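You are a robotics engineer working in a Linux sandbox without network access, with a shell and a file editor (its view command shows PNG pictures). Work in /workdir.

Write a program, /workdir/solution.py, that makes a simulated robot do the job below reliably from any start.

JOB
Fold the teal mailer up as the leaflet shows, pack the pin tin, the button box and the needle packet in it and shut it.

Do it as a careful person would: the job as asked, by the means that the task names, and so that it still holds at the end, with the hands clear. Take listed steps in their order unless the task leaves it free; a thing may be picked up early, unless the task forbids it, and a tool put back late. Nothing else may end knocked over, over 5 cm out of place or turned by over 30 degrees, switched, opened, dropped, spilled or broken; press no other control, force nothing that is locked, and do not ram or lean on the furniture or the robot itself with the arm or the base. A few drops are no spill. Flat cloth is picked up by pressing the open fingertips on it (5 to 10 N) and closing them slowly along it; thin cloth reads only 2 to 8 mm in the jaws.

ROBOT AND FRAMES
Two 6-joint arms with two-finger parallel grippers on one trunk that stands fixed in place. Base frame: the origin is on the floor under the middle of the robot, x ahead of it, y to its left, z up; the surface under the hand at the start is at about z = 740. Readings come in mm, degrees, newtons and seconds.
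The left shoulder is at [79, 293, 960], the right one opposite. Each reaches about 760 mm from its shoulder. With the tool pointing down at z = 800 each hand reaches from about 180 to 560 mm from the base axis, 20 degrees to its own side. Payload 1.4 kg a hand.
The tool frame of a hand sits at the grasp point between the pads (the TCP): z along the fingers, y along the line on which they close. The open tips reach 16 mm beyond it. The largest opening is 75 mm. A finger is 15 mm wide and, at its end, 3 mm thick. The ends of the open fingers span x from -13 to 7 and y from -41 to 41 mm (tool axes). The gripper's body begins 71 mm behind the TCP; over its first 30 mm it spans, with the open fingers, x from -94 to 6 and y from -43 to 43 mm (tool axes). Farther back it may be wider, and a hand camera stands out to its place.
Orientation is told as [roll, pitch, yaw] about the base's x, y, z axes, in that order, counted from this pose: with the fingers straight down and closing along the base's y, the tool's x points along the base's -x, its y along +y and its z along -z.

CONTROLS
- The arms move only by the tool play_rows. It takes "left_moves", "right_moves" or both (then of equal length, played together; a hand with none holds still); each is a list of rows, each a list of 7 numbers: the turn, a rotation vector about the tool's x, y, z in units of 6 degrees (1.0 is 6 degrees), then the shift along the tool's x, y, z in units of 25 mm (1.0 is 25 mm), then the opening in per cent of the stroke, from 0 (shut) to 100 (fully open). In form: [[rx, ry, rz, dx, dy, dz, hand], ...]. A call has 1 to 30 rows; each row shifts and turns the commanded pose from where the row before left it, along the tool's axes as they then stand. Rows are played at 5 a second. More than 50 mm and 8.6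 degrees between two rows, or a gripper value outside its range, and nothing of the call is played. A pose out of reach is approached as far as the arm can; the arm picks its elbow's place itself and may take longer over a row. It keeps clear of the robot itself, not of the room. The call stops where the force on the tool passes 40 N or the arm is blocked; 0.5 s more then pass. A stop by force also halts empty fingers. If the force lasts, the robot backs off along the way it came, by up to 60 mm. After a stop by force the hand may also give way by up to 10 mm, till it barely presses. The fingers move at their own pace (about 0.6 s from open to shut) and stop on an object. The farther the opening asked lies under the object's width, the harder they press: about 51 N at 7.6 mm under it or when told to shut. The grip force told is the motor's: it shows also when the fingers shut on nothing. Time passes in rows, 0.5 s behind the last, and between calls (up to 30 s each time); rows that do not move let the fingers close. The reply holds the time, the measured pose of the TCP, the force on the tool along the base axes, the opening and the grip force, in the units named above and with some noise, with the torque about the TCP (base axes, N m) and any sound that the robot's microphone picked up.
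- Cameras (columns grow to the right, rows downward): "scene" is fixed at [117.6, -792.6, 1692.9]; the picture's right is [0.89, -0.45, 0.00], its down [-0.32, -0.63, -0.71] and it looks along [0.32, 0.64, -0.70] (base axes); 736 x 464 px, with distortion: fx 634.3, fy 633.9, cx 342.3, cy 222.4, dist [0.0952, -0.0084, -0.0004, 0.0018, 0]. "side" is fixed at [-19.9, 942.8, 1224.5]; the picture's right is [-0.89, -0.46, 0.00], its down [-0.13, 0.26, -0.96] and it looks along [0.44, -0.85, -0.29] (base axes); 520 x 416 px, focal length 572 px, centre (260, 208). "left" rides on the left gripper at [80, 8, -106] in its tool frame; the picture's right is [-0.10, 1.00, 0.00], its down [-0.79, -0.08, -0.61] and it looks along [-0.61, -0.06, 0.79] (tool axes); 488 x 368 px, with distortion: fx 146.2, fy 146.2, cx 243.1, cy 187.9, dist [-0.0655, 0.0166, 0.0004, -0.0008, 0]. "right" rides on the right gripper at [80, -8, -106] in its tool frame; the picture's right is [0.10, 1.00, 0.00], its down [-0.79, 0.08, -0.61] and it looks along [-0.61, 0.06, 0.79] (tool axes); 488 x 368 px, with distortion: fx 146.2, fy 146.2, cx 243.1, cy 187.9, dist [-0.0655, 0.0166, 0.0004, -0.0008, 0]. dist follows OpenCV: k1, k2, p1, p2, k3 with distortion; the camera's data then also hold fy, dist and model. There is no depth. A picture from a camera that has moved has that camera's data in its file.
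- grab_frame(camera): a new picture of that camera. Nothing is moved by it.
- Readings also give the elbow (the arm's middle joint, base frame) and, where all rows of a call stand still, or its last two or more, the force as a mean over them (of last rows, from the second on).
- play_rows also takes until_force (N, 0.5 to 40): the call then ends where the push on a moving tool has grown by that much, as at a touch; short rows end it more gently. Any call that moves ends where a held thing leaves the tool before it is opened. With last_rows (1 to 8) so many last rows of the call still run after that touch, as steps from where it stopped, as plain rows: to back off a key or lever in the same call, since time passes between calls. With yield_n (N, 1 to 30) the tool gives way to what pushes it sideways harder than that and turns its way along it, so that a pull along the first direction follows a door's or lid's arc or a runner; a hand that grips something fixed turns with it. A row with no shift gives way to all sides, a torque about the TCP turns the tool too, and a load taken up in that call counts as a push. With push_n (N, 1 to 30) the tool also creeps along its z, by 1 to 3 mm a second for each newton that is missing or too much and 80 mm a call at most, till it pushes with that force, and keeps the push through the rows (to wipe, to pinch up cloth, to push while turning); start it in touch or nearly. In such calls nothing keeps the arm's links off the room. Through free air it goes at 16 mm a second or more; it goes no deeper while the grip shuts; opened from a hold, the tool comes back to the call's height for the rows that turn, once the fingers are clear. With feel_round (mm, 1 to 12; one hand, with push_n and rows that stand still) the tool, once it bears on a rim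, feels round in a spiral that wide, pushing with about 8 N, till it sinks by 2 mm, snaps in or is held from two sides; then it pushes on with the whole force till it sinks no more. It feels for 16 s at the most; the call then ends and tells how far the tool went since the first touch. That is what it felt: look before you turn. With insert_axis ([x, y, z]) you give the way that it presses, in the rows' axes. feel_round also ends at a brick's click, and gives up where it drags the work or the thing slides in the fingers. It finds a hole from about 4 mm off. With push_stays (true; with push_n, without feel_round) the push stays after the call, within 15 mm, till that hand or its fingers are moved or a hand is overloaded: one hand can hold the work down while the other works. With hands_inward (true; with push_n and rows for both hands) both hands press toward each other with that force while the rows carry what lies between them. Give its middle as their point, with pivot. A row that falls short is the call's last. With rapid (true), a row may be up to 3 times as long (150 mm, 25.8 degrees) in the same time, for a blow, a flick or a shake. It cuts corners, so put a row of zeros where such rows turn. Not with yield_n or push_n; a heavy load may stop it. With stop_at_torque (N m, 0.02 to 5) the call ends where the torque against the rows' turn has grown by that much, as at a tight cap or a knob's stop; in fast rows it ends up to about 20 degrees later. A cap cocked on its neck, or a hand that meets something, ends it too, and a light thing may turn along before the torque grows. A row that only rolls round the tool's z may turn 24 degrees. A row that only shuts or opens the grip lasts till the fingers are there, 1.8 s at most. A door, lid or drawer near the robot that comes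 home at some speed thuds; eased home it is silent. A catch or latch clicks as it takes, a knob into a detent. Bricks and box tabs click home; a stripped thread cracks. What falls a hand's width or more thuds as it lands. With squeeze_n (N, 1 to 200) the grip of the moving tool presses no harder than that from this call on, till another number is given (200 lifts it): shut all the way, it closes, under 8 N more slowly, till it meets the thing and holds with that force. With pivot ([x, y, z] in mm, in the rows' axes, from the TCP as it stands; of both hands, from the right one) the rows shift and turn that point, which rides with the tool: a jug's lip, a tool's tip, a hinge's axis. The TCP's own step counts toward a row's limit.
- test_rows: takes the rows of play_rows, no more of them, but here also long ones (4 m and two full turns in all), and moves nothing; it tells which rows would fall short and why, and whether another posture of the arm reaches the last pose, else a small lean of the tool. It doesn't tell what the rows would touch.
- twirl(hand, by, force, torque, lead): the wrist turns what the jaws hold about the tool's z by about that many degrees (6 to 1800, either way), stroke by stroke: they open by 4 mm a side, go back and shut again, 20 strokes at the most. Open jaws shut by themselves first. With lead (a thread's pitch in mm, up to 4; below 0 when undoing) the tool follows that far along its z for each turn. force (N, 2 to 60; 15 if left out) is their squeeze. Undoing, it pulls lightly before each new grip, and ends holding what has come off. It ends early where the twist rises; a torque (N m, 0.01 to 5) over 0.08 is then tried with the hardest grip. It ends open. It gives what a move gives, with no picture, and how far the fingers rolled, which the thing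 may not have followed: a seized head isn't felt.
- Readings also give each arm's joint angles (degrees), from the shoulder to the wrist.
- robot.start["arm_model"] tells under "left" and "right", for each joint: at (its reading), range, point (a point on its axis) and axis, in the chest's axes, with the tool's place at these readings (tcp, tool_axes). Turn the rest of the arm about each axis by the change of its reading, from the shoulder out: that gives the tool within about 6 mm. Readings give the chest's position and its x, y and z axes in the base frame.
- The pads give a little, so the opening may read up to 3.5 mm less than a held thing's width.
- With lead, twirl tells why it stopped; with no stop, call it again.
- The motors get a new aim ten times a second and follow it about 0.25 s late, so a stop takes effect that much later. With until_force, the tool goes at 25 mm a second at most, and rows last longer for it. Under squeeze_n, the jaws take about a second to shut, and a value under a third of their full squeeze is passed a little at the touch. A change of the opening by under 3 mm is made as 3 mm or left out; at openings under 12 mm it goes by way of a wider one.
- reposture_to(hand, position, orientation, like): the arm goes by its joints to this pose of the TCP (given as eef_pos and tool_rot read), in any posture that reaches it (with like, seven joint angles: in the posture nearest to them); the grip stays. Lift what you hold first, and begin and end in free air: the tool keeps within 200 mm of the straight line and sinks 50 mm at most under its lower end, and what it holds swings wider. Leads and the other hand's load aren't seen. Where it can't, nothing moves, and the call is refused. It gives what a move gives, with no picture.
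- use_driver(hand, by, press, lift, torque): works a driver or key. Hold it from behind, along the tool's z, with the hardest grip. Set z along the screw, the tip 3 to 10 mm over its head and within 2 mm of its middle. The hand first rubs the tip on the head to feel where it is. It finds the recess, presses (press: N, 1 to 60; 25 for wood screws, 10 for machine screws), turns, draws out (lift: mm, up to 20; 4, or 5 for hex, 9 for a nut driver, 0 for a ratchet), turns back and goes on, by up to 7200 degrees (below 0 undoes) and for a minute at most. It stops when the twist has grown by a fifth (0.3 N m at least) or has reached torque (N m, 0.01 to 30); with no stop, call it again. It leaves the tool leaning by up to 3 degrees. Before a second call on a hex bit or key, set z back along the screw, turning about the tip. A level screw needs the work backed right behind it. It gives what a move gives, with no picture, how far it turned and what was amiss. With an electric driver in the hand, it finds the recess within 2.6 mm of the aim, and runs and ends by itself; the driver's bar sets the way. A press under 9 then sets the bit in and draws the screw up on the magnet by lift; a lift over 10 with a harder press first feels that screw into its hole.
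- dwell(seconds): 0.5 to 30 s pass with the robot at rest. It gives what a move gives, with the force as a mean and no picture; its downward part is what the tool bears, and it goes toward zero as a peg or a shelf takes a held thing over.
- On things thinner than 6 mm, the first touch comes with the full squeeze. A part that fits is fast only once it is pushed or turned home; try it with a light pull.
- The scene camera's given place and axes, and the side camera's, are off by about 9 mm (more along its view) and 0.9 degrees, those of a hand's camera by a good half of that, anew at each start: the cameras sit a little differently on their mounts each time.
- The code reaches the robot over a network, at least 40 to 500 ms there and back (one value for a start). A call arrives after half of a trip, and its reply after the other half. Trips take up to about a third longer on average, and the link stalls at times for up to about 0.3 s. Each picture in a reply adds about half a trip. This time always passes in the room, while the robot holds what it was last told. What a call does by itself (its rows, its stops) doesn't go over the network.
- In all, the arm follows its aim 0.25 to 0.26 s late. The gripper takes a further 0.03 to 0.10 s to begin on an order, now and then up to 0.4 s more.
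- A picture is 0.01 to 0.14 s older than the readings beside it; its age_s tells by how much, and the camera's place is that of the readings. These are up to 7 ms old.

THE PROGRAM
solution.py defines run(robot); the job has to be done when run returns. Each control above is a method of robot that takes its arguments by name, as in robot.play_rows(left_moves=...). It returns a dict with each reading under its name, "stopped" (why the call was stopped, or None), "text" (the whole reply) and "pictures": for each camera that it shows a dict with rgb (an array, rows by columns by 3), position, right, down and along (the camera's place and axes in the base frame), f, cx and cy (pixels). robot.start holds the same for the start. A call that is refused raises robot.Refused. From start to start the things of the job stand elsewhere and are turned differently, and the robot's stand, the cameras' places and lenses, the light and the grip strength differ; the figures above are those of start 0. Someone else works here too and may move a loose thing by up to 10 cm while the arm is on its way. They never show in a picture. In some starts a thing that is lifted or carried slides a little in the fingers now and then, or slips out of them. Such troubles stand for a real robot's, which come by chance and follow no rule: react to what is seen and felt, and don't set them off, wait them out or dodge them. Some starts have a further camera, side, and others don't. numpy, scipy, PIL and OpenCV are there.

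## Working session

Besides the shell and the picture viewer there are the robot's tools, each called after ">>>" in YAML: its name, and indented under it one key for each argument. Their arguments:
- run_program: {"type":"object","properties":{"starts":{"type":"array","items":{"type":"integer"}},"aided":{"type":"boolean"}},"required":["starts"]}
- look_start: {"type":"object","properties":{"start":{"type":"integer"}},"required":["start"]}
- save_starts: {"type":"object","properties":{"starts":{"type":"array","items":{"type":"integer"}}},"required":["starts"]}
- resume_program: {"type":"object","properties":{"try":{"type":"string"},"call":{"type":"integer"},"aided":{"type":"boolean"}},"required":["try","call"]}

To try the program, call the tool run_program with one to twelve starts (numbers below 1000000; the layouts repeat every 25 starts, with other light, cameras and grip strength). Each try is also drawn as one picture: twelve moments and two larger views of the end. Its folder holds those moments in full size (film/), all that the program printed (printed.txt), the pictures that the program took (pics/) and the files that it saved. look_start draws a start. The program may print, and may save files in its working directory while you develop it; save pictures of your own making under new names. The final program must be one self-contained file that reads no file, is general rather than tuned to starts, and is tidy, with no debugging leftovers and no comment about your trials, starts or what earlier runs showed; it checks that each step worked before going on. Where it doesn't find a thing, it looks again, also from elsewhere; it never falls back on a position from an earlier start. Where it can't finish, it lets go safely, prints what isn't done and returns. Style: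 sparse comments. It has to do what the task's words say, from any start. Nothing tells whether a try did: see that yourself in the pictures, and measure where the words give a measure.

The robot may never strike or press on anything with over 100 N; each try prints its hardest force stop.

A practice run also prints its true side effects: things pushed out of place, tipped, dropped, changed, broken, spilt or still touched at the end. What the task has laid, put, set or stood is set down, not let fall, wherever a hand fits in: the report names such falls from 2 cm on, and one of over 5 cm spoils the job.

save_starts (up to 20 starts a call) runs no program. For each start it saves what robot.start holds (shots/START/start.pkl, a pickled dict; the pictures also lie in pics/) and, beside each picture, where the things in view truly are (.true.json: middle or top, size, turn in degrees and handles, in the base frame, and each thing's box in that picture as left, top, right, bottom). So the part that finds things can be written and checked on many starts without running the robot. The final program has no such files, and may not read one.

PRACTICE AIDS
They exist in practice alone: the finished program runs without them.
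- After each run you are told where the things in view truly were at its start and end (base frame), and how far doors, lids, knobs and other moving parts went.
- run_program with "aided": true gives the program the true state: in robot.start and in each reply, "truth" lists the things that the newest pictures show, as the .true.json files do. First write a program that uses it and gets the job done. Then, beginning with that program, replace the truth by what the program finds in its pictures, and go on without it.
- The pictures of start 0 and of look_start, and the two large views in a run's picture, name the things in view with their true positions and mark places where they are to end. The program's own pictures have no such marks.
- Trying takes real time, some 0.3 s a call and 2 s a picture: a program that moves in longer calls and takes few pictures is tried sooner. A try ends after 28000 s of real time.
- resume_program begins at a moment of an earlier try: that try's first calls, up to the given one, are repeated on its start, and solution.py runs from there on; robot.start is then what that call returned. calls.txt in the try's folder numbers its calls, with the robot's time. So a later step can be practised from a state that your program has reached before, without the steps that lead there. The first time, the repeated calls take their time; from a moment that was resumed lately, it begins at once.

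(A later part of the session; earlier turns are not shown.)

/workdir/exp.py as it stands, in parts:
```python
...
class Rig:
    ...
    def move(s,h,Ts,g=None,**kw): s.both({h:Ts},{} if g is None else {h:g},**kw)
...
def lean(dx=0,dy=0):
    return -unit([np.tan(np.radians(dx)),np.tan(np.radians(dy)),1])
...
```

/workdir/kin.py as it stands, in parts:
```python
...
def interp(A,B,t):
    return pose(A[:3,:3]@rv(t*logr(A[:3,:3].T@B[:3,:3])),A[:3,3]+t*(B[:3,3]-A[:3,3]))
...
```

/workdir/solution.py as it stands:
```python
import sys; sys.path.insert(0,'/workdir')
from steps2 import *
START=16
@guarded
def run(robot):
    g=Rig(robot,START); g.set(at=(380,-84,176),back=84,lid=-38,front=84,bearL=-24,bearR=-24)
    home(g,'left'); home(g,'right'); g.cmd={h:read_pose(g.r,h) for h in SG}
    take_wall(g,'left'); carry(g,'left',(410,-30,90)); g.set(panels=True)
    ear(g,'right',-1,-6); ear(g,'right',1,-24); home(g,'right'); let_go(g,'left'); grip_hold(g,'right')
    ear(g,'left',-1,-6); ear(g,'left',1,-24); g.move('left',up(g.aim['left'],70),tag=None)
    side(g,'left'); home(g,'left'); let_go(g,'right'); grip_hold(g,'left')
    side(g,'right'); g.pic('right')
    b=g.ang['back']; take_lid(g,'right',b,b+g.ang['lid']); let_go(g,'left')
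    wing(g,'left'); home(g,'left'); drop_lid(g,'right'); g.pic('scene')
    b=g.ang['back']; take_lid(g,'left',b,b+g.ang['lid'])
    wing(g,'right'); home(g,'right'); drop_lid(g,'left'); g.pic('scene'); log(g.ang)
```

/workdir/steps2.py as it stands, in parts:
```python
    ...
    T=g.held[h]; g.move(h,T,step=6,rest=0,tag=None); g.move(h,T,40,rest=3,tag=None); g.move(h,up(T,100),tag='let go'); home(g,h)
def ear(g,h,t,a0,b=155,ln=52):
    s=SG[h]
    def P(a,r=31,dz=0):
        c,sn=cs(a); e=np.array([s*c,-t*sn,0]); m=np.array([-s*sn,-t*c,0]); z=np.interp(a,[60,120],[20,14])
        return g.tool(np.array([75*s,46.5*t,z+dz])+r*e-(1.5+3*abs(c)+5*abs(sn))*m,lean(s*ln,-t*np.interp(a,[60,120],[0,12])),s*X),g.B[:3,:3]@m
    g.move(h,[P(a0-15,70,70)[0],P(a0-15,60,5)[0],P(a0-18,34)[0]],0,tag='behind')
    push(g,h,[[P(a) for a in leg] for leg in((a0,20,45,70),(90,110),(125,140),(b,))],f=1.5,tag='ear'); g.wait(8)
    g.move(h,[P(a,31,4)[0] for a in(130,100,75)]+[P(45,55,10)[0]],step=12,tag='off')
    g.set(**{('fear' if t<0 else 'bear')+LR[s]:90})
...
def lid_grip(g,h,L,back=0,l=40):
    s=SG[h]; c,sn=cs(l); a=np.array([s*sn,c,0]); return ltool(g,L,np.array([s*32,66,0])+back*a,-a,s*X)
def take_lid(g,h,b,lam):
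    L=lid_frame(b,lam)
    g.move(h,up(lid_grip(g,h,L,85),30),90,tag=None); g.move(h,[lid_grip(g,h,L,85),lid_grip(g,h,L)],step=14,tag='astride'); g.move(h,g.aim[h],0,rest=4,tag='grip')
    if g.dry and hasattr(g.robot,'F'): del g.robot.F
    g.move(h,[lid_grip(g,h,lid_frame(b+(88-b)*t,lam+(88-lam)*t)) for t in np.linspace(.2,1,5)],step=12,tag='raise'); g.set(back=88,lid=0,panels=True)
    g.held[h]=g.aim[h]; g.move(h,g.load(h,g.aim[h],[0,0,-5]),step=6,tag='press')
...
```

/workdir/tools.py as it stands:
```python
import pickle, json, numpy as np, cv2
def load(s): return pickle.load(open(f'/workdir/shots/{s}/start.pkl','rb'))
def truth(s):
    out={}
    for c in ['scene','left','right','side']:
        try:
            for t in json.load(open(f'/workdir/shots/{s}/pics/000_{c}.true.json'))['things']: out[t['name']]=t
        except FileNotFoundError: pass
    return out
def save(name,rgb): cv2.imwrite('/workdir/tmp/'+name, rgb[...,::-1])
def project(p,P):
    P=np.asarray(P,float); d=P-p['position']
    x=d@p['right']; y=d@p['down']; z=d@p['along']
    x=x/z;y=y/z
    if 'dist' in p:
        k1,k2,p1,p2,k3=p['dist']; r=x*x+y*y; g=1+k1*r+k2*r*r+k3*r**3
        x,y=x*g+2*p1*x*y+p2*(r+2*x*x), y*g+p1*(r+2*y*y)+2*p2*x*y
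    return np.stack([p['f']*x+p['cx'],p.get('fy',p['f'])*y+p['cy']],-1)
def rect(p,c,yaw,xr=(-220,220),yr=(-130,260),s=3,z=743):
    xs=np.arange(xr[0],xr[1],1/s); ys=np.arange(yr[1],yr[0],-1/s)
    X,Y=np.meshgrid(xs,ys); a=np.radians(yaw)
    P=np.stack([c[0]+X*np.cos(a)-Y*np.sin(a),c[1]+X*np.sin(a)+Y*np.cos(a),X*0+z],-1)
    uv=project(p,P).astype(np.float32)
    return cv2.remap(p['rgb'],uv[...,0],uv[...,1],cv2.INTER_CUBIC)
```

```bash
cd /workdir; cat kin.py vis.py geo.py dry.py lg; tail -30 runs/039_start16/calls.txt | head -5; grep -n "" runs/039_start16/calls.txt | sed -n 50,80p | cut -c1-200
```

```text
import numpy as np
from scipy.spatial.transform import Rotation as Rot
DOWN=np.diag([-1.,1.,-1.])
def rv(v): return Rot.from_rotvec(v).as_matrix()
def rot(axis,deg):
    a=np.asarray(axis,float); return rv(a/np.linalg.norm(a)*np.radians(deg))
def logr(R): return Rot.from_matrix(R).as_rotvec()
def pose(R,p):
    T=np.eye(4); T[:3,:3]=R; T[:3,3]=p; return T
def inv(T): return pose(T[:3,:3].T,-T[:3,:3].T@T[:3,3])
def rpy(a): return Rot.from_euler('xyz',a,degrees=True).as_matrix()@DOWN
def to_rpy(R): return Rot.from_matrix(R@DOWN).as_euler('xyz',degrees=True)
def read_pose(r,h): return pose(rpy(r[h+'_tool_rot']),r[h+'_eef_pos'])
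J=[0,1,3,4,5,6]
class Chain:
    def __init__(s,start,h):
        m=start['arm_model'][h]
        s.q0=np.radians(np.array(m['at'])[J]); s.lim=np.radians(np.array(m['range'])[J])
        s.pt=np.array(m['point'])[J]+[0,0,960.]; s.ax=np.array(m['axis'])[J]; s.ax/=np.linalg.norm(s.ax,axis=1)[:,None]
        u,_,v=np.linalg.svd(np.array(m['tool_axes']).T)
        s.T0=pose(u@v,np.array(m['tcp'])+[0,0,960.])
        s.K=[np.array([[0,-a[2],a[1]],[a[2],0,-a[0]],[-a[1],a[0],0]]) for a in s.ax]
        s.K2=[k@k for k in s.K]
    def fk(s,q,full=False):
        R=np.eye(3); p=np.zeros(3); ax=[];pt=[];Ts=[]
        for i in range(6):
            ax.append(R@s.ax[i]); pt.append(R@s.pt[i]+p)
            d=q[i]-s.q0[i]; Ri=np.eye(3)+np.sin(d)*s.K[i]+(1-np.cos(d))*s.K2[i]
            p=p+R@(s.pt[i]-Ri@s.pt[i]); R=R@Ri
            if full: Ts.append(pose(R,p))
        T=pose(R,p)@s.T0
        return (T,np.array(ax),np.array(pt),Ts) if full else T
    def ik(s,T,q=None,n=40):
        q=s.q0.copy() if q is None else q.copy()
        for _ in range(n):
            F,ax,pt,_=s.fk(q,True)
            e=np.r_[T[:3,3]-F[:3,3],200*logr(T[:3,:3]@F[:3,:3].T)]
            if np.linalg.norm(e)<0.05: break
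            Jm=np.c_[np.cross(ax,F[:3,3]-pt),200*ax].T
            dq=Jm.T@np.linalg.solve(Jm@Jm.T+25*np.eye(6),e)
            dq*=min(1,0.4/np.abs(dq).max())
            q=np.clip(q+dq,s.lim[:,0],s.lim[:,1])
        return q,np.linalg.norm(e)
    def margin(s,q): return np.degrees(np.minimum(q-s.lim[:,0],s.lim[:,1]-q)).min()
def interp(A,B,t):
    return pose(A[:3,:3]@rv(t*logr(A[:3,:3].T@B[:3,:3])),A[:3,3]+t*(B[:3,3]-A[:3,3]))
def row(A,B,g):
    D=inv(A)@B
    return [*map(float,np.degrees(logr(D[:3,:3]))/6),*map(float,D[:3,3]/25),float(g)]
import numpy as np, cv2
from kin import *
TH=1.5
def _arc(cx,cy,r,a0,a1,n): return [(cx+r*np.cos(a),cy+r*np.sin(a)) for a in np.radians(np.linspace(a0,a1,n))]
def _mirror(p,sx=1,sy=1): return [(sx*x,sy*y) for x,y in p]
def _sym(p): return list(p)+_mirror(p,-1)[::-1]
def make_panels():
    P={}
    P['base']=(None,(0,0),(1,0),_sym([(78.3,-46.5),(78.3,46.5)]))
    P['front']=('base',(0,-46.5),(-1,0),_sym(_arc(0,-101.5,10.6,90,0,5)+[(75,-101.5),(75,-46.5)]))
    P['back']=('base',(0,46.5),(1,0),_sym([(75,46.5),(75,101.5)]))
    P['lid']=('back',(0,101.5),(1,0),_sym([(67,101.5),(67,191.3)]))
    P['tuck']=('lid',(0,191.3),(1,0),_sym([(62.5,191.3)]+_arc(40.5,218,22,0,90,6)))
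    ear=[(75,50),(114,50),(117.2,53.5),(117.2,83.5),(92,98.6),(75,99.2)]
    wing=[(67,103.5),(80,107),(95,118.5),(105,129),(113,143),(113,169),(67,185)]
    for s,n in ((-1,'L'),(1,'R')):
        P['fear'+n]=('front',(75*s,0),(0,-s),_mirror(ear,s,-1))
        P['bear'+n]=('back',(75*s,0),(0,-s),_mirror(ear,s))
        P['outer'+n]=('base',(78.3*s,0),(0,-s),_mirror([(78.3,-48),(133.4,-48),(133.4,48),(78.3,48)],s))
        P['top'+n]=('outer'+n,(133.4*s,0),(0,-s),_mirror([(133.4,-43.9),(140.2,-43.9),(140.2,43.9),(133.4,43.9)],s))
        P['inner'+n]=('top'+n,(140.2*s,0),(0,-s),_mirror([(140.2,-43.9),(193,-41),(193,41),(140.2,43.9)],s))
        P['wing'+n]=('lid',(67*s,0),(0,-s),_mirror(wing,s))
    out={}
    for n,(par,pt,ax,poly) in P.items():
        poly=np.array(poly,float); poly=poly[np.linalg.norm(poly-np.roll(poly,1,0),axis=1)>1e-6]
        if cv2.contourArea(poly.astype(np.float32),True)<0: poly=poly[::-1]
        out[n]=dict(parent=par,pt=np.array([*pt,0.]),ax=np.array([*ax,0.]),poly=poly)
    return out
PAN=make_panels(); NAMES=list(PAN); HINGES=NAMES[1:]
def frames(B,ang):
    F={'base':B}
    for n in HINGES:
        p=PAN[n]; R=rot(p['ax'],ang.get(n,0.)); F[n]=F[p['parent']]@pose(R,p['pt']-R@p['pt'])
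    return F
def inside(poly,xy):
    a=poly; b=np.roll(poly,-1,0); x=xy[:,:1]; y=xy[:,1:2]
    c=((a[:,1]>y)!=(b[:,1]>y))&(x<a[:,0]+(y-a[:,1])*(b[:,0]-a[:,0])/(b[:,1]-a[:,1]+1e-12))
    return c.sum(1)%2==1
def edge_samples(step=5):
    pts=[];nrm=[];own=[];seg=[]
    for i,n in enumerate(NAMES):
        poly=PAN[n]['poly']
        for j,(a,b) in enumerate(zip(poly,np.roll(poly,-1,0))):
            L=np.linalg.norm(b-a); k=max(1,int(L/step)); d=(b-a)/L; o=np.array([d[1],-d[0]])
            p=a+np.outer((np.arange(k)+.5)/k,b-a)
            free=np.ones(k,bool)
            for m in NAMES:
                if m!=n and (PAN[m]['parent']==n or PAN[n]['parent']==m): free&=~inside(PAN[m]['poly'],p+0.5*o)
            for x in p[free]: pts.append([*x,0]); nrm.append([*o,0]); own.append(i); seg.append(j)
    return np.array(pts),np.array(nrm),np.array(own),np.array(seg)
EP,EN,EO,ES=edge_samples()
def cam_pose(p):
    u,_,v=np.linalg.svd(np.c_[p['right'],p['down'],p['along']]); return pose(u@v,p['position'])
def to_px(p,X):
    z=np.maximum(X[...,2],1e-3); x=X[...,0]/z; y=X[...,1]/z
    if 'dist' in p:
        k1,k2,p1,p2,k3=p['dist']; r=np.minimum(x*x+y*y,9); g=1+k1*r+k2*r*r+k3*r**3
        x,y=x*g+2*p1*x*y+p2*(r+2*x*x), y*g+p1*(r+2*y*y)+2*p2*x*y
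    return np.stack([p['f']*x+p['cx'],p.get('fy',p['f'])*y+p['cy']],-1)
def apply(T,X): return np.asarray(X,float)@T[:3,:3].T+T[:3,3]
def proj(p,C,X): return to_px(p,apply(inv(C),X))
def sample(im,uv):
    uv=uv.astype(np.float32); return cv2.remap(im,uv[...,0],uv[...,1],cv2.INTER_LINEAR,borderMode=cv2.BORDER_REPLICATE)
def draw(p,C,F,s=2,col=(255,255,0)):
    im=cv2.resize(p['rgb'],None,fx=s,fy=s,interpolation=cv2.INTER_CUBIC)
    for n in NAMES:
        poly=PAN[n]['poly']; side=np.sign(apply(inv(F[n]),C[:3,3])[2])
        pts=np.concatenate([np.linspace(a,b,6,endpoint=False) for a,b in zip(poly,np.roll(poly,-1,0))])
        X=apply(inv(C)@F[n],np.c_[pts,np.full(len(pts),TH*side)]); uv=(to_px(p,X)+.5)*s-.5
        for i in range(len(uv)):
            j=(i+1)%len(uv)
            if min(X[i,2],X[j,2])>10 and np.abs(uv[[i,j]]).max()<4000: cv2.line(im,tuple((uv[i]*8).astype(int)),tuple((uv[j]*8).astype(int)),col,1,cv2.LINE_AA,3)
    return im
from vis import *
from scipy.spatial.distance import cdist
LIM=np.array([[-148,173],[-88,118],[2,175],[-88,88],[2,178],[-118,118.]])
SG={'left':1,'right':-1}
def aik(h,T):
    s=SG[h]; x,z=T[:3,0]*[1,s,1],T[:3,2]*[1,s,1]
    W=T[:3,3]*[1,s,1]-44*x-166.3*z-[60,300,960]
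    a=np.arctan2(W[1],W[0]); er=np.array([np.cos(a),np.sin(a),0]); n=np.array([-er[1],er[0],0])
    p=np.arctan2(-z[2],z@er); u=er*np.cos(p)-np.array([0,0,np.sin(p)])
    P=W-74*u-20*er; r,hh=P@er,P[2]; d=np.hypot(r,hh); L1,L2=264,252.24
    over=max(0,d-(L1+L2-.01)); d-=over
    q2=np.pi/2-np.arctan2(hh,r)-np.arccos(np.clip((L1*L1+d*d-L2*L2)/(2*L1*d),-1,1))
    q3=np.pi-np.arccos(np.clip((L1*L1+L2*L2-d*d)/(2*L1*L2),-1,1))+np.arctan2(60,245)
    q4=p-q2-q3+np.pi/2; q5=np.pi/2+np.arcsin(z@n)
    x0=np.cross(n,u); y0=np.cross(z,x0); q6=-np.arctan2(x@y0,x@x0)
    q=np.degrees([-a,q2,q3,q4,q5,q6])
    m=np.minimum(q-LIM[:,0],LIM[:,1]-q); m[2]=min(m[2],q[2]-24)-over
    E=np.array([60,300,960])+20*er
    pts=np.array([E,E+L1*(er*np.sin(q2)+[0,0,np.cos(q2)]),E+P,W+[60,300,960],W+[60,300,960]-50*x0])*[1,s,1]
    return q,m,pts
def finger_pts(w):
    out=[]
    for hgt,x0,t in ((0,-8,3),(6,-11,3),(12,-17,3.5),(21,-26,5),(28,-33,7),(34,-40,9),(42,-52,12),(50,-68,16),(59,-88,21),(66,-92,23),(76,-92,23)):
        for x in np.linspace(x0,7,2+int((7-x0)/7)):
            for s in(-1,1):
                for y in (0,t): out.append([x,s*(w/2+y),16-hgt,0])
    return out
def hand(w):
    o=finger_pts(w)
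    o+=[[x,y,z,0] for x in np.linspace(-94,6,11) for y in np.linspace(-43,43,9) for z in(-71,-85) if abs(y)>40 or x<-90 or x>5]
    o+=[[-44,0,z,30] for z in range(-100,-170,-12)]
    o+=[[x,0,-106,6] for x in range(-10,80,10)]+[[80,0,-108,18]]
    return np.array(o,float)
def arm(h,T,w):
    q,m,P=aik(h,T); H=hand(w); S=[np.c_[apply(T,H[:,:3]),H[:,3]]]
    for i,r in ((0,38),(1,35),(2,36),(3,42)):
        S.append(np.c_[np.linspace(P[i],P[i+1],10),np.full(10,r)])
    return np.vstack(S)
def gap(A,B):
    d=cdist(A[:,:3],B[:,:3])-A[:,3:]-B[:,3]; i,j=np.unravel_index(d.argmin(),d.shape); return d[i,j],i,j
def part(i):
    n=len(finger_pts(0)); N=len(hand(0))
    return 'finger' if i<n else 'rail' if i<N-16 else 'motor' if i<N-10 else 'cam' if i<N else ['upper','fore','wrist','j5'][(i-N)//10]
def panel_gap(S,F):
    out={}
    for n in NAMES:
        X=apply(inv(F[n]),S[:,:3]); a=PAN[n]['poly']; b=np.roll(a,-1,0)-a
        v=X[:,None,:2]-a; t=np.clip((v*b).sum(-1)/(b*b).sum(-1),0,1); e=np.linalg.norm(v-t[...,None]*b,axis=-1).min(1)
        e=np.where(inside(a,X[:,:2]),0,e); d=np.hypot(e,np.maximum(np.abs(X[:,2])-1.5,0))-S[:,3]
        out[n]=(d.min(),int(d.argmin()))
    return out
if __name__=='__main__':
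    from tools import load
    for h in SG:
        c=Chain(load(0),h); q=np.array([20,50,80,40,60,-70.]); print(aik(h,c.fk(np.radians(q)))[0])
import sys,os,pickle,importlib.util
sys.path.insert(0,'/workdir')
from geo import *
from tools import load,truth
class Fake:
    class Refused(Exception): pass
    dry=True
    def __init__(s,n):
        s.start=load(n); s.tr=truth(n); s.start['truth']=list(s.tr.values()); s.T={h:read_pose(s.start,h) for h in SG}; s.w={h:75 for h in SG}; s.n=0
    def reply(s):
        r={'stopped':None,'text':'','truth':[],'pictures':s.start['pictures'],'t':0}
        for h,T in s.T.items():
            q=aik(h,T)[0]; r.update({h+'_eef_pos':T[:3,3],h+'_tool_rot':to_rpy(T[:3,:3]),h+'_joint angles':np.insert(q,2,0),h+'_gripper_width':s.w[h],h+'_finger_force':0,h+'_contact_force':np.zeros(3)})
        return r
    def play_rows(s,left_moves=None,right_moves=None,**kw):
        M={h:m for h,m in(('left',left_moves),('right',right_moves)) if m}; s.n+=1; bad={}
        def note(k,v,lim,x=''):
            if v<lim and v<bad.get(k,(1e9,))[0]: bad[k]=(v,x)
        for i in range(len(next(iter(M.values())))):
            for h,m in M.items():
                r=np.array(m[i]); s.T[h]=s.T[h]@pose(rv(np.radians(r[:3]*6)),r[3:6]*25); s.w[h]=r[6]*.75
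            S={h:arm(h,s.T[h],s.w[h]) for h in SG}
            d,a,b=gap(S['left'],S['right']); note('arms',d,12,part(a)+'/'+part(b))
            for h in M:
                m=aik(h,s.T[h])[1]; note(h+' ik',m.min(),5,f'j{m.argmin()+1}')
                A=np.r_[S[h][:-40],S[h][-28:]]; q=np.c_[A[:,0]-160,A[:,2]-865]
                note(h+' platform',(np.linalg.norm(np.maximum(q,0),axis=1)+np.minimum(q.max(1),0)-A[:,3]).min(),8)
                z=S[h][40:,2]-S[h][40:,3]-740; j=z.argmin()+40; note(h+' table',z.min(),5 if j>120 else -99,part(j))
                if hasattr(s,'F'):
                    for n,(d,j) in panel_gap(S[h][:-20],s.F()).items(): note(h[0]+'-'+n,d,3,part(j)+f'@{16-hand(0)[j,2]:.0f}' if part(j)=='finger' else part(j))
        s.bad=' '.join(f'[{k} {v:.0f} {x}]' for k,(v,x) in bad.items())
        return s.reply()
    def dwell(s,seconds): return s.reply()
    def grab_frame(s,camera): return s.reply()
if __name__=='__main__':
    os.chdir('/workdir/tmp')
    sp=importlib.util.spec_from_file_location('sol',sys.argv[2] if len(sys.argv)>2 else '/workdir/solution.py'); m=importlib.util.module_from_spec(sp); sp.loader.exec_module(m)
    m.run(Fake(int(sys.argv[1])))
#!/bin/bash
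for d in $(ls -d /workdir/runs/* | tail -${1:-1}); do echo "== $(basename $d) $(tail -1 $d/calls.txt | cut -c1-14)"; head -${2:-60} $d/log.txt | sed 's/  */ /g' | cut -c1-240; done
58 136.9 s play_rows
59 138.3 s play_rows
60 141.1 s play_rows
61 142.6 s play_rows
62 144.2 s play_rows
50:50 122.0 s dwell
51:51 124.1 s play_rows
52:52 126.3 s play_rows
53:53 127.8 s play_rows
54:54 129.2 s play_rows
55:55 131.3 s play_rows
56:56 133.7 s play_rows
57:57 135.4 s play_rows
58:58 136.9 s play_rows
59:59 138.3 s play_rows
60:60 141.1 s play_rows
61:61 142.6 s play_rows
62:62 144.2 s play_rows
63:63 145.4 s play_rows
64:64 154.1 s dwell
65:65 157.5 s play_rows
66:66 159.0 s play_rows
67:67 161.4 s play_rows
68:68 164.7 s play_rows
69:69 166.7 s play_rows
70:70 169.6 s play_rows
71:71 171.6 s play_rows
72:72 176.5 s play_rows
73:73 178.1 s play_rows
74:74 182.6 s play_rows
75:75 185.2 s play_rows
76:76 186.7 s play_rows
77:77 188.3 s play_rows
78:78 189.2 s play_rows
79:79 198.0 s dwell
80:80 200.7 s play_rows
```

```bash
cd /workdir; cat runs/039_start16/log.txt | cut -c1-200 | sed -n 1,50p
```

```text
114 open r -7,94,113 d -0,-2,2 F 1,-1,0 w49.1/0  tuck=-1 front=23 lid=-38 back=86 bearL=-24 379,-73,175,4
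116 away r 8,150,181 d 3,-0,0 F 0,-1,-1 w49.1/0  lid=-36 bearR=-24 
119 roll l 28,-57,30 d -2,9,4 F -0,-1,14 w2.5/60  front=86 lid=-38 back=83 380,-84,174,0
wait 2 
124 unroll l 28,-75,24 d -2,5,2 F -1,0,4 w2.5/60  front=50 381,-83,175,0
126 open l 27,-75,24 d -2,6,3 F -0,-1,-0 w26.5/0  front=47 381,-83,176,0
128 out l 26,-109,67 d -2,-1,-7 F -1,1,-1 w26.5/0   
137 touch r 25,13,-3 d 2,-7,5 F -1,-0,1    
138 hold r 22,19,-11 d 5,-10,11 F -2,1,14    
141 push f2.0 l 25,-61,44 d -1,-4,-10 F -2,-1,-3   front=63 
143 push f3.0 l 24,-39,46 d 0,-5,-10 F 2,-4,2   front=93 
144 push f3.7 l 25,-20,34 d -1,-3,-6 F -1,-3,1   front=128 
145 push f0.0 l 25,-10,25 d 1,-6,-3 F 3,-13,10   front=141 fearR=-10 fearL=-10 
wait 8 front=143 fearR=-18 fearL=-18
158 off l 25,-97,90 d -0,1,-5 F -2,2,-1   front=84 fearR=-6 fearL=-6 380,-84,176,0
170 astride r 30,-47,30 d 2,-4,5 F 1,0,0 w34.1/0   
172 grip r 32,-40,30 d 1,-4,5 F 0,-0,2 w2.6/59  front=91 back=81 382,-78,176,0
176 carry r 38,-44,30 d -5,-2,4 F 1,-3,2 w2.6/60  outerR=1 394,-34,-90,1
178 press r 49,-53,21 d -15,6,12 F -2,0,12 w2.6/60   
183 behind l -106,-61,20 d -2,1,-3 F -1,-1,1    
185 ear f1.5 l -89,-20,23 d -4,-3,-5 F -3,-2,0   fearL=61 395,-35,-91,1
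187 ear f1.8 l -68,-20,22 d -6,1,-5 F -1,-0,0   fearL=100 395,-34,-91,1
188 ear f2.5 l -54,-30,21 d -4,5,-4 F -1,0,1   fearL=138 394,-34,-90,1
189 ear f2.0 l -50,-36,19 d -2,5,-4 F -1,3,-0   fearL=157 
wait 8 
201 off l -119,-13,30 d -4,2,-5 F 1,1,-2   fearL=94 393,-34,-90,1
204 behind l -101,70,20 d -8,4,-4 F -4,3,-0   back=89 395,-37,-91,1
206 ear f1.5 l -88,21,22 d -7,7,-7 F -2,2,0   wingL=-2 back=95 bearL=48 outerL=-1 394,-36,-90,0
208 ear f3.4 l -63,24,26 d -7,-0,-7 F -2,-3,0   back=79 bearL=109 394,-37,-90,0
209 ear f2.6 l -52,33,25 d -4,-2,-5 F -2,-3,0   lid=-43 back=74 bearL=139 394,-37,-91,0
210 ear f1.4 l -49,35,22 d -4,-1,-4 F -2,-3,2   bearL=150 
wait 8 outerL=-1
222 off l -119,15,30 d -2,2,-5 F 1,1,0   bearL=89 394,-37,-90,0
```

>>> resume_program:
  try: "039_start16"
  call: 67
  aided: true

```text
start 16: the program ran to its end; ended at 389 s after 87 calls; force stops 0; side effects: parcel front is still touched; picture: runs/045_start16/film.png
truly, at the start (base frame, mm): teal mailer middle [381.0, -85.0, 741.0], turned -96.0 degrees; pin tin middle [453.0, 193.0, 748.0], turned 127.0 degrees; teal mailer inside top [385.0, -85.0, 743.0], turned -96.0 degrees; button box middle [558.0, 167.0, 748.0], turned -42.0 degrees; needle packet middle [563.0, 77.0, 748.0], turned 71.0 degrees; teal mailer front wall middle [308.0, -77.0, 741.0], turned to -0.0 degrees (shut 90.0, open 0.0); teal mailer left front ear middle [319.0, 17.0, 741.0], turned to -0.0 degrees (shut 90.0, open 0.0); teal mailer right front ear middle [299.0, -172.0, 741.0], turned to -0.0 degrees (shut 90.0, open 0.0); teal mailer left outer wall middle [392.0, 21.0, 741.0], turned to -0.0 degrees (shut 90.0, open 0.0); teal mailer right outer wall middle [370.0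, -190.0, 741.0], turned to -0.0 degrees (shut 90.0, open 0.0); teal mailer back wall middle [455.0, -92.0, 741.0], turned to -0.0 degrees (shut 90.0, open 0.0); teal mailer left wall top middle [395.0, 52.0, 741.0], turned to -0.0 degrees (shut 90.0, open 0.0); teal mailer right wall top middle [367.0, -221.0, 741.0], turned to -0.0 degrees (shut 90.0, open 0.0); teal mailer left back ear middle [463.0, 2.0, 741.0], turned to 0.0 degrees (shut 90.0, open 0.0); teal mailer right back ear middle [444.0, -186.0, 741.0], turned to 0.0 degrees (shut 90.0, open 0.0); teal mailer left inner wall middle [398.0, 81.0, 741.0], turned to -0.0 degrees (shut 90.0, open 0.0)
truly, at the end (base frame, mm): teal mailer middle [409.0, -29.0, 742.0], turned 91.0 degrees; pin tin middle [458.0, 199.0, 748.0], turned 139.0 degrees; teal mailer inside top [405.0, -29.0, 743.0], turned 91.0 degrees; button box middle [558.0, 167.0, 748.0], turned -42.0 degrees; needle packet middle [563.0, 77.0, 748.0], turned 71.0 degrees; teal mailer right front ear middle [434.0, 46.0, 767.0], turned to 91.9 degrees (shut 90.0, open 0.0); teal mailer front wall middle [455.0, -28.0, 769.0], turned to 90.2 degrees (shut 90.0, open 0.0); teal mailer right outer wall middle [407.0, 77.0, 742.0], turned to 0.6 degrees (shut 90.0, open 0.0); teal mailer right inner wall middle [407.0, 101.0, 775.0], turned to 5.4 degrees (shut 90.0, open 0.0); teal mailer tuck flap middle [264.0, -31.0, 868.0], turned to -0.3 degrees (shut 90.0, open 0.0); teal mailer left lid wing middle [312.0, -114.0, 816.0], turned to -30.6 degrees (shut 90.0, open 0.0); teal mailer back wall middle [357.0, -30.0, 769.0], turned to 78.3 degrees (shut 90.0, open 0.0); teal mailer right wall top middle [407.0, 104.0, 746.0], turned to 90.5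 degrees (shut 90.0, open 0.0); teal mailer right back ear middle [357.0, 65.0, 767.0], turned to 2.7 degrees (shut 90.0, open 0.0); teal mailer left front ear middle [437.0, -104.0, 767.0], turned to 88.1 degrees (shut 90.0, open 0.0); teal mailer lid middle [317.0, -30.0, 824.0], turned to -38.8 degrees (shut 90.0, open 0.0)
truly, parts that move: teal mailer front wall turns from 90 (shut) to 0 (open) degrees: -0 at the start, -0 to 142.7 on the way, 90.2 at the end; teal mailer left front ear turns from 90 (shut) to 0 (open) degrees: -0 at the start, -18 to 158.9 on the way, 88.1 at the end; teal mailer right front ear turns from 90 (shut) to 0 (open) degrees: -0 at the start, -18 to 154.8 on the way, 91.9 at the end; teal mailer left outer wall turns from 90 (shut) to 0 (open) degrees: -0 at the start, -3.9 to 3.3 on the way, 0.1 at the end; teal mailer right outer wall turns from 90 (shut) to 0 (open) degrees: -0 at the start, -3.5 to 3.4 on the way, 0.6 at the end; teal mailer back wall turns from 90 (shut) to 0 (open) degrees: -0 at the start, -0 to 108.3 on the way, 78.3 at the end; teal mailer left wall top turns from 90 (shut) to 0 (open) degrees: -0 at the start, -0 to -0 on the way, -0 at the end; teal mailer right wall top turns from 90 (shut) to 0 (open) degrees: -0 at the start, -0 to 157.4 on the way, 90.5 at the end
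```

```bash
cd /workdir; ./lg 1 90
```

```text
== 045_start16 154 389.0 s pl
state from dir/runs/039_start16/state.pkl
174 astride l 30,-47,30 d 3,-1,0 F 1,0,1 w34.1/0 front=84 lid=-38 fearR=-6 back=83 fearL=-6 bearL=-24 bearR=-24 380,-84,176,0
176 grip l 31,-46,30 d 2,-0,1 F 1,-2,1 w2.5/60 front=90 back=81 380,-84,175,0
181 carry l 34,-49,30 d 1,1,-0 F 1,3,1 w2.5/61 front=89 408,-34,91,1
183 press l 45,-40,17 d -10,-6,9 F -1,-2,10 w2.5/60 front=90 407,-32,91,0
187 behind r -104,-66,20 d -0,3,0 F -0,-2,-1 
189 ear f1.5 r -90,-21,20 d -3,1,-1 F -2,-3,-1 fearL=61 405,-31,90,0
191 ear f1.1 r -70,-20,17 d -2,4,0 F -1,-2,-1 fearL=104 
192 ear f1.5 r -54,-29,17 d -2,5,-0 F -1,-0,-0 fearL=139 
194 ear f1.6 r -49,-37,17 d -1,5,0 F -1,1,1 fearL=159 
wait 8 
205 off r -119,-13,30 d -1,2,0 F -1,-0,0 fearL=94 406,-31,90,0
209 behind r -99,72,20 d -6,8,-2 F -6,1,2 wingL=-15 back=94 405,-29,89,0
211 ear f1.5 r -89,24,21 d -5,19,-3 F -5,5,0 wingL=-3 back=98 bearL=20 409,-29,91,0
213 ear f4.5 r -66,29,20 d -17,17,-3 F -16,4,9 front=91 wingL=-7 back=107 outerR=1 outerL=-4 412,-26,90,1
214 ear f5.1 r -63,46,18 d -17,15,-4 F -14,1,5 front=92 wingL=-27 back=98 outerL=-0 415,-18,88,0
216 ear f0.8 r -61,39,14 d -14,22,-3 F -11,3,8 wingL=-52 back=100 outerL=-1 
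wait 8 wingL=-55 back=102 bearL=18
227 off r -111,31,30 d 1,6,0 F 0,1,-1 front=93 wingL=-31 back=103 bearL=11 outerL=-0 423,-24,93,0
236 let go l 33,-45,130 d 1,-0,-3 F -0,-1,-0 w30.4/0 front=84 lid=-38 back=84 412,-33,91,0
245 astride r -30,-46,30 d -1,3,2 F 0,-0,1 w34.1/0 bearL=3 
247 grip r -31,-49,30 d 0,3,2 F 1,-1,0 w2.5/60 front=89 back=83 outerR=1 409,-32,91,0
248 press r -42,-41,19 d 9,-5,11 F 0,-1,9 w2.5/60 
253 behind l 104,-66,20 d -1,2,0 F 0,-1,1 
255 ear f1.5 l 89,-20,21 d 4,-1,-3 F 1,-2,-1 fearR=61 408,-32,92,0
257 ear f1.8 l 67,-20,19 d 4,4,-4 F 1,1,-1 fearR=104 
258 ear f1.9 l 52,-30,19 d 3,5,-3 F 2,2,1 fearR=137 
259 ear f1.6 l 48,-35,18 d 2,5,-1 F 3,1,2 fearR=155 408,-32,91,0
wait 8 
271 off l 119,-13,30 d 1,1,-2 F 0,1,-1 fearR=92 
274 behind l 99,73,20 d 6,5,-3 F 5,3,2 wingR=-10 back=94 408,-34,92,0
277 ear f1.5 l 90,23,22 d 7,17,-5 F 4,5,1 wingR=-1 back=99 bearR=17 412,-35,91,0
279 ear f4.3 l 68,28,20 d 17,16,-5 F 14,5,6 front=91 wingR=-8 back=108 outerR=-4 topR=3 outerL=1 416,-38,92,1
281 ear f5.1 l 61,44,17 d 15,12,-6 F 9,5,4 front=92 wingR=-49 back=105 outerR=-2 topR=2 bearR=16 417,-42,93,1
282 ear f1.1 l 58,39,14 d 12,17,-5 F 8,0,3 wingR=-67 
wait 8 wingR=-68
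293 off l 113,28,30 d -0,6,-2 F -0,-0,-1 front=92 wingR=-39 back=103 outerR=-0 topR=1 bearR=12 424,-37,89,0
300 lift r -29,-46,62 d -2,1,-1 F 1,-0,-1 w2.5/60 front=72 back=83 outerR=0 bearR=2 413,-34,91,17
303 under l 181,2,4 d 6,1,-2 F 2,2,-0 outerR=1 413,-40,90,16
305 lower r -32,-38,19 d 2,-6,10 F -4,-2,16 w2.5/60 l 175,-2,19 d 6,1,-6 F 4,-1,-0 front=90 back=82 outerR=3 topR=11 innerR=10 412,-41,91,0
309 rise l 74,-0,64 d 2,2,-1 F 2,2,1 w53.2/0 topR=127 innerR=8 412,-40,91,0
313 roll l 67,-0,18 d -1,1,1 F 0,0,2 w28.1/0 fearR=94 outerR=0 topR=154 innerR=7 
315 w16 l 74,-0,18 d -1,2,-2 F -2,-2,0 w15.9/0 fearR=99 topR=157 
317 pinch l 74,-1,18 d -1,3,-1 F -2,-1,3 w3.6/13 fearR=95 back=81 outerR=-1 topR=152 innerR=14 411,-38,91,0
319 drag l 74,-1,8 d -1,4,7 F 1,2,12 w3.5/13 outerR=-0 topR=148 innerR=18 
321 open l 74,-1,10 d -2,3,1 F -1,0,3 w24.4/0 fearR=106 topR=157 innerR=12 
322 out l 74,-1,80 d 1,2,-3 F -1,-0,-0 w24.4/0 fearR=92 outerR=1 topR=91 innerR=6 
327 press l 83,4,44 d -0,1,0 F -1,-0,-0 
329 up l 73,5,127 d 2,0,-3 F -0,-0,-1 411,-37,91,0
337 let go r -29,-48,130 d -2,1,-1 F -1,-1,-1 w29.5/0 front=85 411,-34,91,0
347 astride l 30,-46,30 d 1,2,-2 F 1,2,1 w34.1/0 
349 grip l 30,-48,30 d -0,2,-3 F 1,1,0 w2.3/60 front=89 back=79 409,-34,91,1
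351 press l 42,-40,17 d -10,-6,8 F -2,-2,8 w2.3/60 408,-33,91,0
355 lift l 29,-45,62 d 2,1,-5 F -0,0,-2 w2.3/60 front=71 412,-33,91,19
358 under r -187,15,4 d -4,2,-1 F -1,1,0 front=74 411,-25,91,16
360 lower l 34,-38,17 d -4,-7,7 F 5,-1,7 w2.3/60 r -180,14,19 d -5,2,-5 F -3,-0,-1 front=90 outerL=3 innerL=9 410,-25,91,0
364 rise r -78,13,64 d -0,2,-1 F -2,-1,-0 w52.6/0 back=78 innerL=8 409,-27,91,0
368 roll r -69,13,18 d 2,2,2 F -1,-1,1 w27.7/0 outerL=0 innerL=0 409,-28,91,0
370 w16 r -76,13,18 d -0,3,-0 F 1,-3,-0 w15.7/0 
372 pinch r -78,13,18 d 1,2,1 F -1,2,0 w2.0/13 fearL=87 409,-29,91,0
374 drag r -78,13,8 d 1,3,9 F 0,1,10 w2.0/13 front=91 
375 open r -78,13,10 d 1,3,3 F -1,1,0 w25.0/0 
377 out r -78,13,80 d 1,3,0 F 1,-1,-0 w25.0/0 
381 press r -81,3,45 d 1,2,3 F -1,-1,0 
383 up r -74,5,127 d -1,1,-2 F 0,1,-1 
 STOP None['right hand out of reach, approached as far as the arm can: row 3 (row 3: joint 3 at its end (1 is at the shoulder); short by 5.0 mm and 0.0 degrees)']
389 astride r -32,108,96 d -56,51,48 F -0,0,1 w67.6/0 
```

View /workdir/runs/045_start16/film.png

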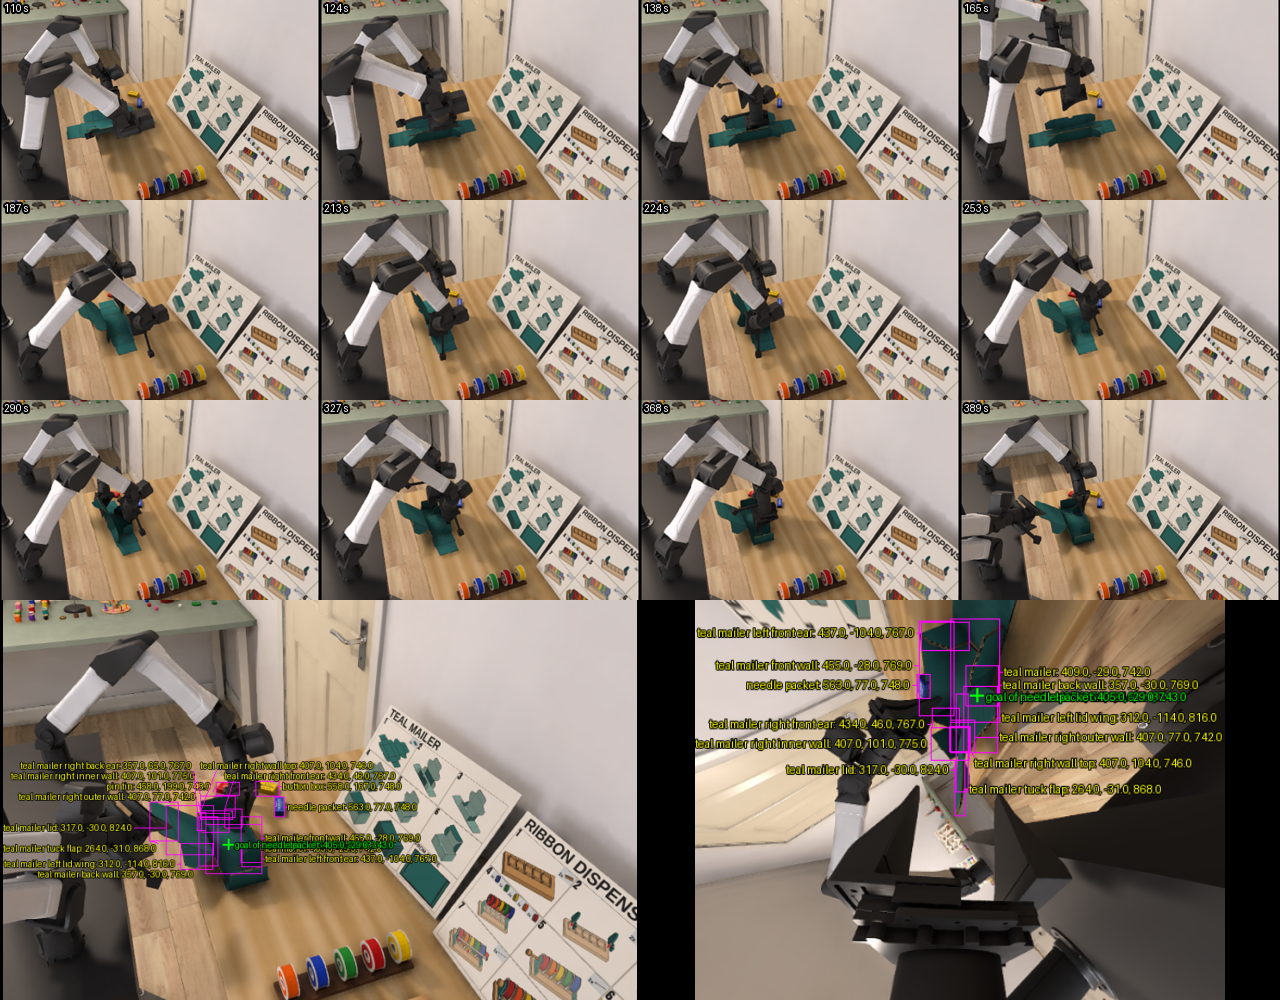

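```bash
cd /workdir
python3 - <<'E'
import re
s=open('steps2.py').read()
s=s.replace("lean(s*ln,-t*np.interp(a,[60,120],[0,12])),s*X)","lean(s*ln,-18 if t>0 else np.interp(a,[60,120],[0,12])),s*X)")
s=s.replace("def ear(g,h,t,a0,b=155,ln=52):","def ear(g,h,t,a0,b=155,ln=54):")
s=s.replace("g.move(h,up(lid_grip(g,h,L,85),30),90,tag=None); g.move(h,[lid_grip(g,h,L,85),lid_grip(g,h,L)],step=14,tag='astride')","g.move(h,up(lid_grip(g,h,L,70),30),90,tag=None); g.move(h,[lid_grip(g,h,L,70),lid_grip(g,h,L)],step=14,tag='astride')")
open('steps2.py','w').write(s)
E
python3 dry.py 16; grep -n " 20[3-9]\.[0-9] s" runs/045_start16/calls.txt
```

```text
line 113 ear f1.5 [r-fearL 0 finger@12]
line 18 behind [r-wingL 0 finger@34] [r-bearL 0 finger@21]
line 113 ear f1.5 [r-bearL 0 finger@12]
line 12 None [l-front 0 finger@0]
line 5 grip [r-front 0 finger@0]
line 7 press [r-front 0 finger@0]
line 113 ear f1.5 [l-fearR 0 finger@12]
line 18 behind [l-wingR 0 finger@34] [l-bearR 0 finger@21]
line 113 ear f1.5 [l-bearR 0 finger@12]
line 28 lift [r-front 0 finger@0]
line 29 under [l-innerR 0 finger@0]
line 30 lower [r-front 0 finger@0]
line 34 roll [l-bearR 2 finger@12] [l-fearR 2 finger@28]
line 35 w16 [l-fearR 3 finger@28] [l-bearR 3 finger@21]
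line 36 pinch [l-fearR 0 finger@21] [l-bearR 0 finger@0]
line 37 drag [l-fearR 0 finger@21] [l-bearR 0 finger@0]
line 12 None [r-front 0 finger@0]
line 5 grip [l-front 0 finger@0]
line 7 press [l-front 0 finger@0]
line 28 lift [l-front 0 finger@0]
line 29 under [r-innerL 0 finger@0]
line 30 lower [l-front 0 finger@0]
line 34 roll [r-bearL 2 finger@6] [r-fearL 2 finger@28]
line 35 w16 [r-fearL 3 finger@28] [r-bearL 3 finger@6]
line 36 pinch [r-fearL 0 finger@21] [r-bearL 0 finger@0]
line 37 drag [r-fearL 0 finger@21] [r-bearL 0 finger@0]
line 49 None [r-tuck 2 finger@0]
line 49 astride [right ik 5 j3]
line 49 grip [r-lid 0 finger@0] [r-tuck 0 finger@21]
line 52 press [r-lid 0 finger@0] [r-tuck 0 finger@21]
line 12 None [l-front 0 finger@0]
line 113 wing f2.0 [l-wingR 0 finger@12]
line 54 None [r-lid 0 finger@0] [r-tuck 0 finger@21]
line 49 grip [l-lid 0 finger@0] [l-tuck 0 finger@21]
line 52 press [l-lid 0 finger@0] [l-tuck 0 finger@21]
line 113 wing f2.0 [r-wingL 0 finger@0]
line 54 None [l-lid 0 finger@0] [l-tuck 0 finger@21]
81:81 205.0 s play_rows
82:82 208.6 s play_rows
```

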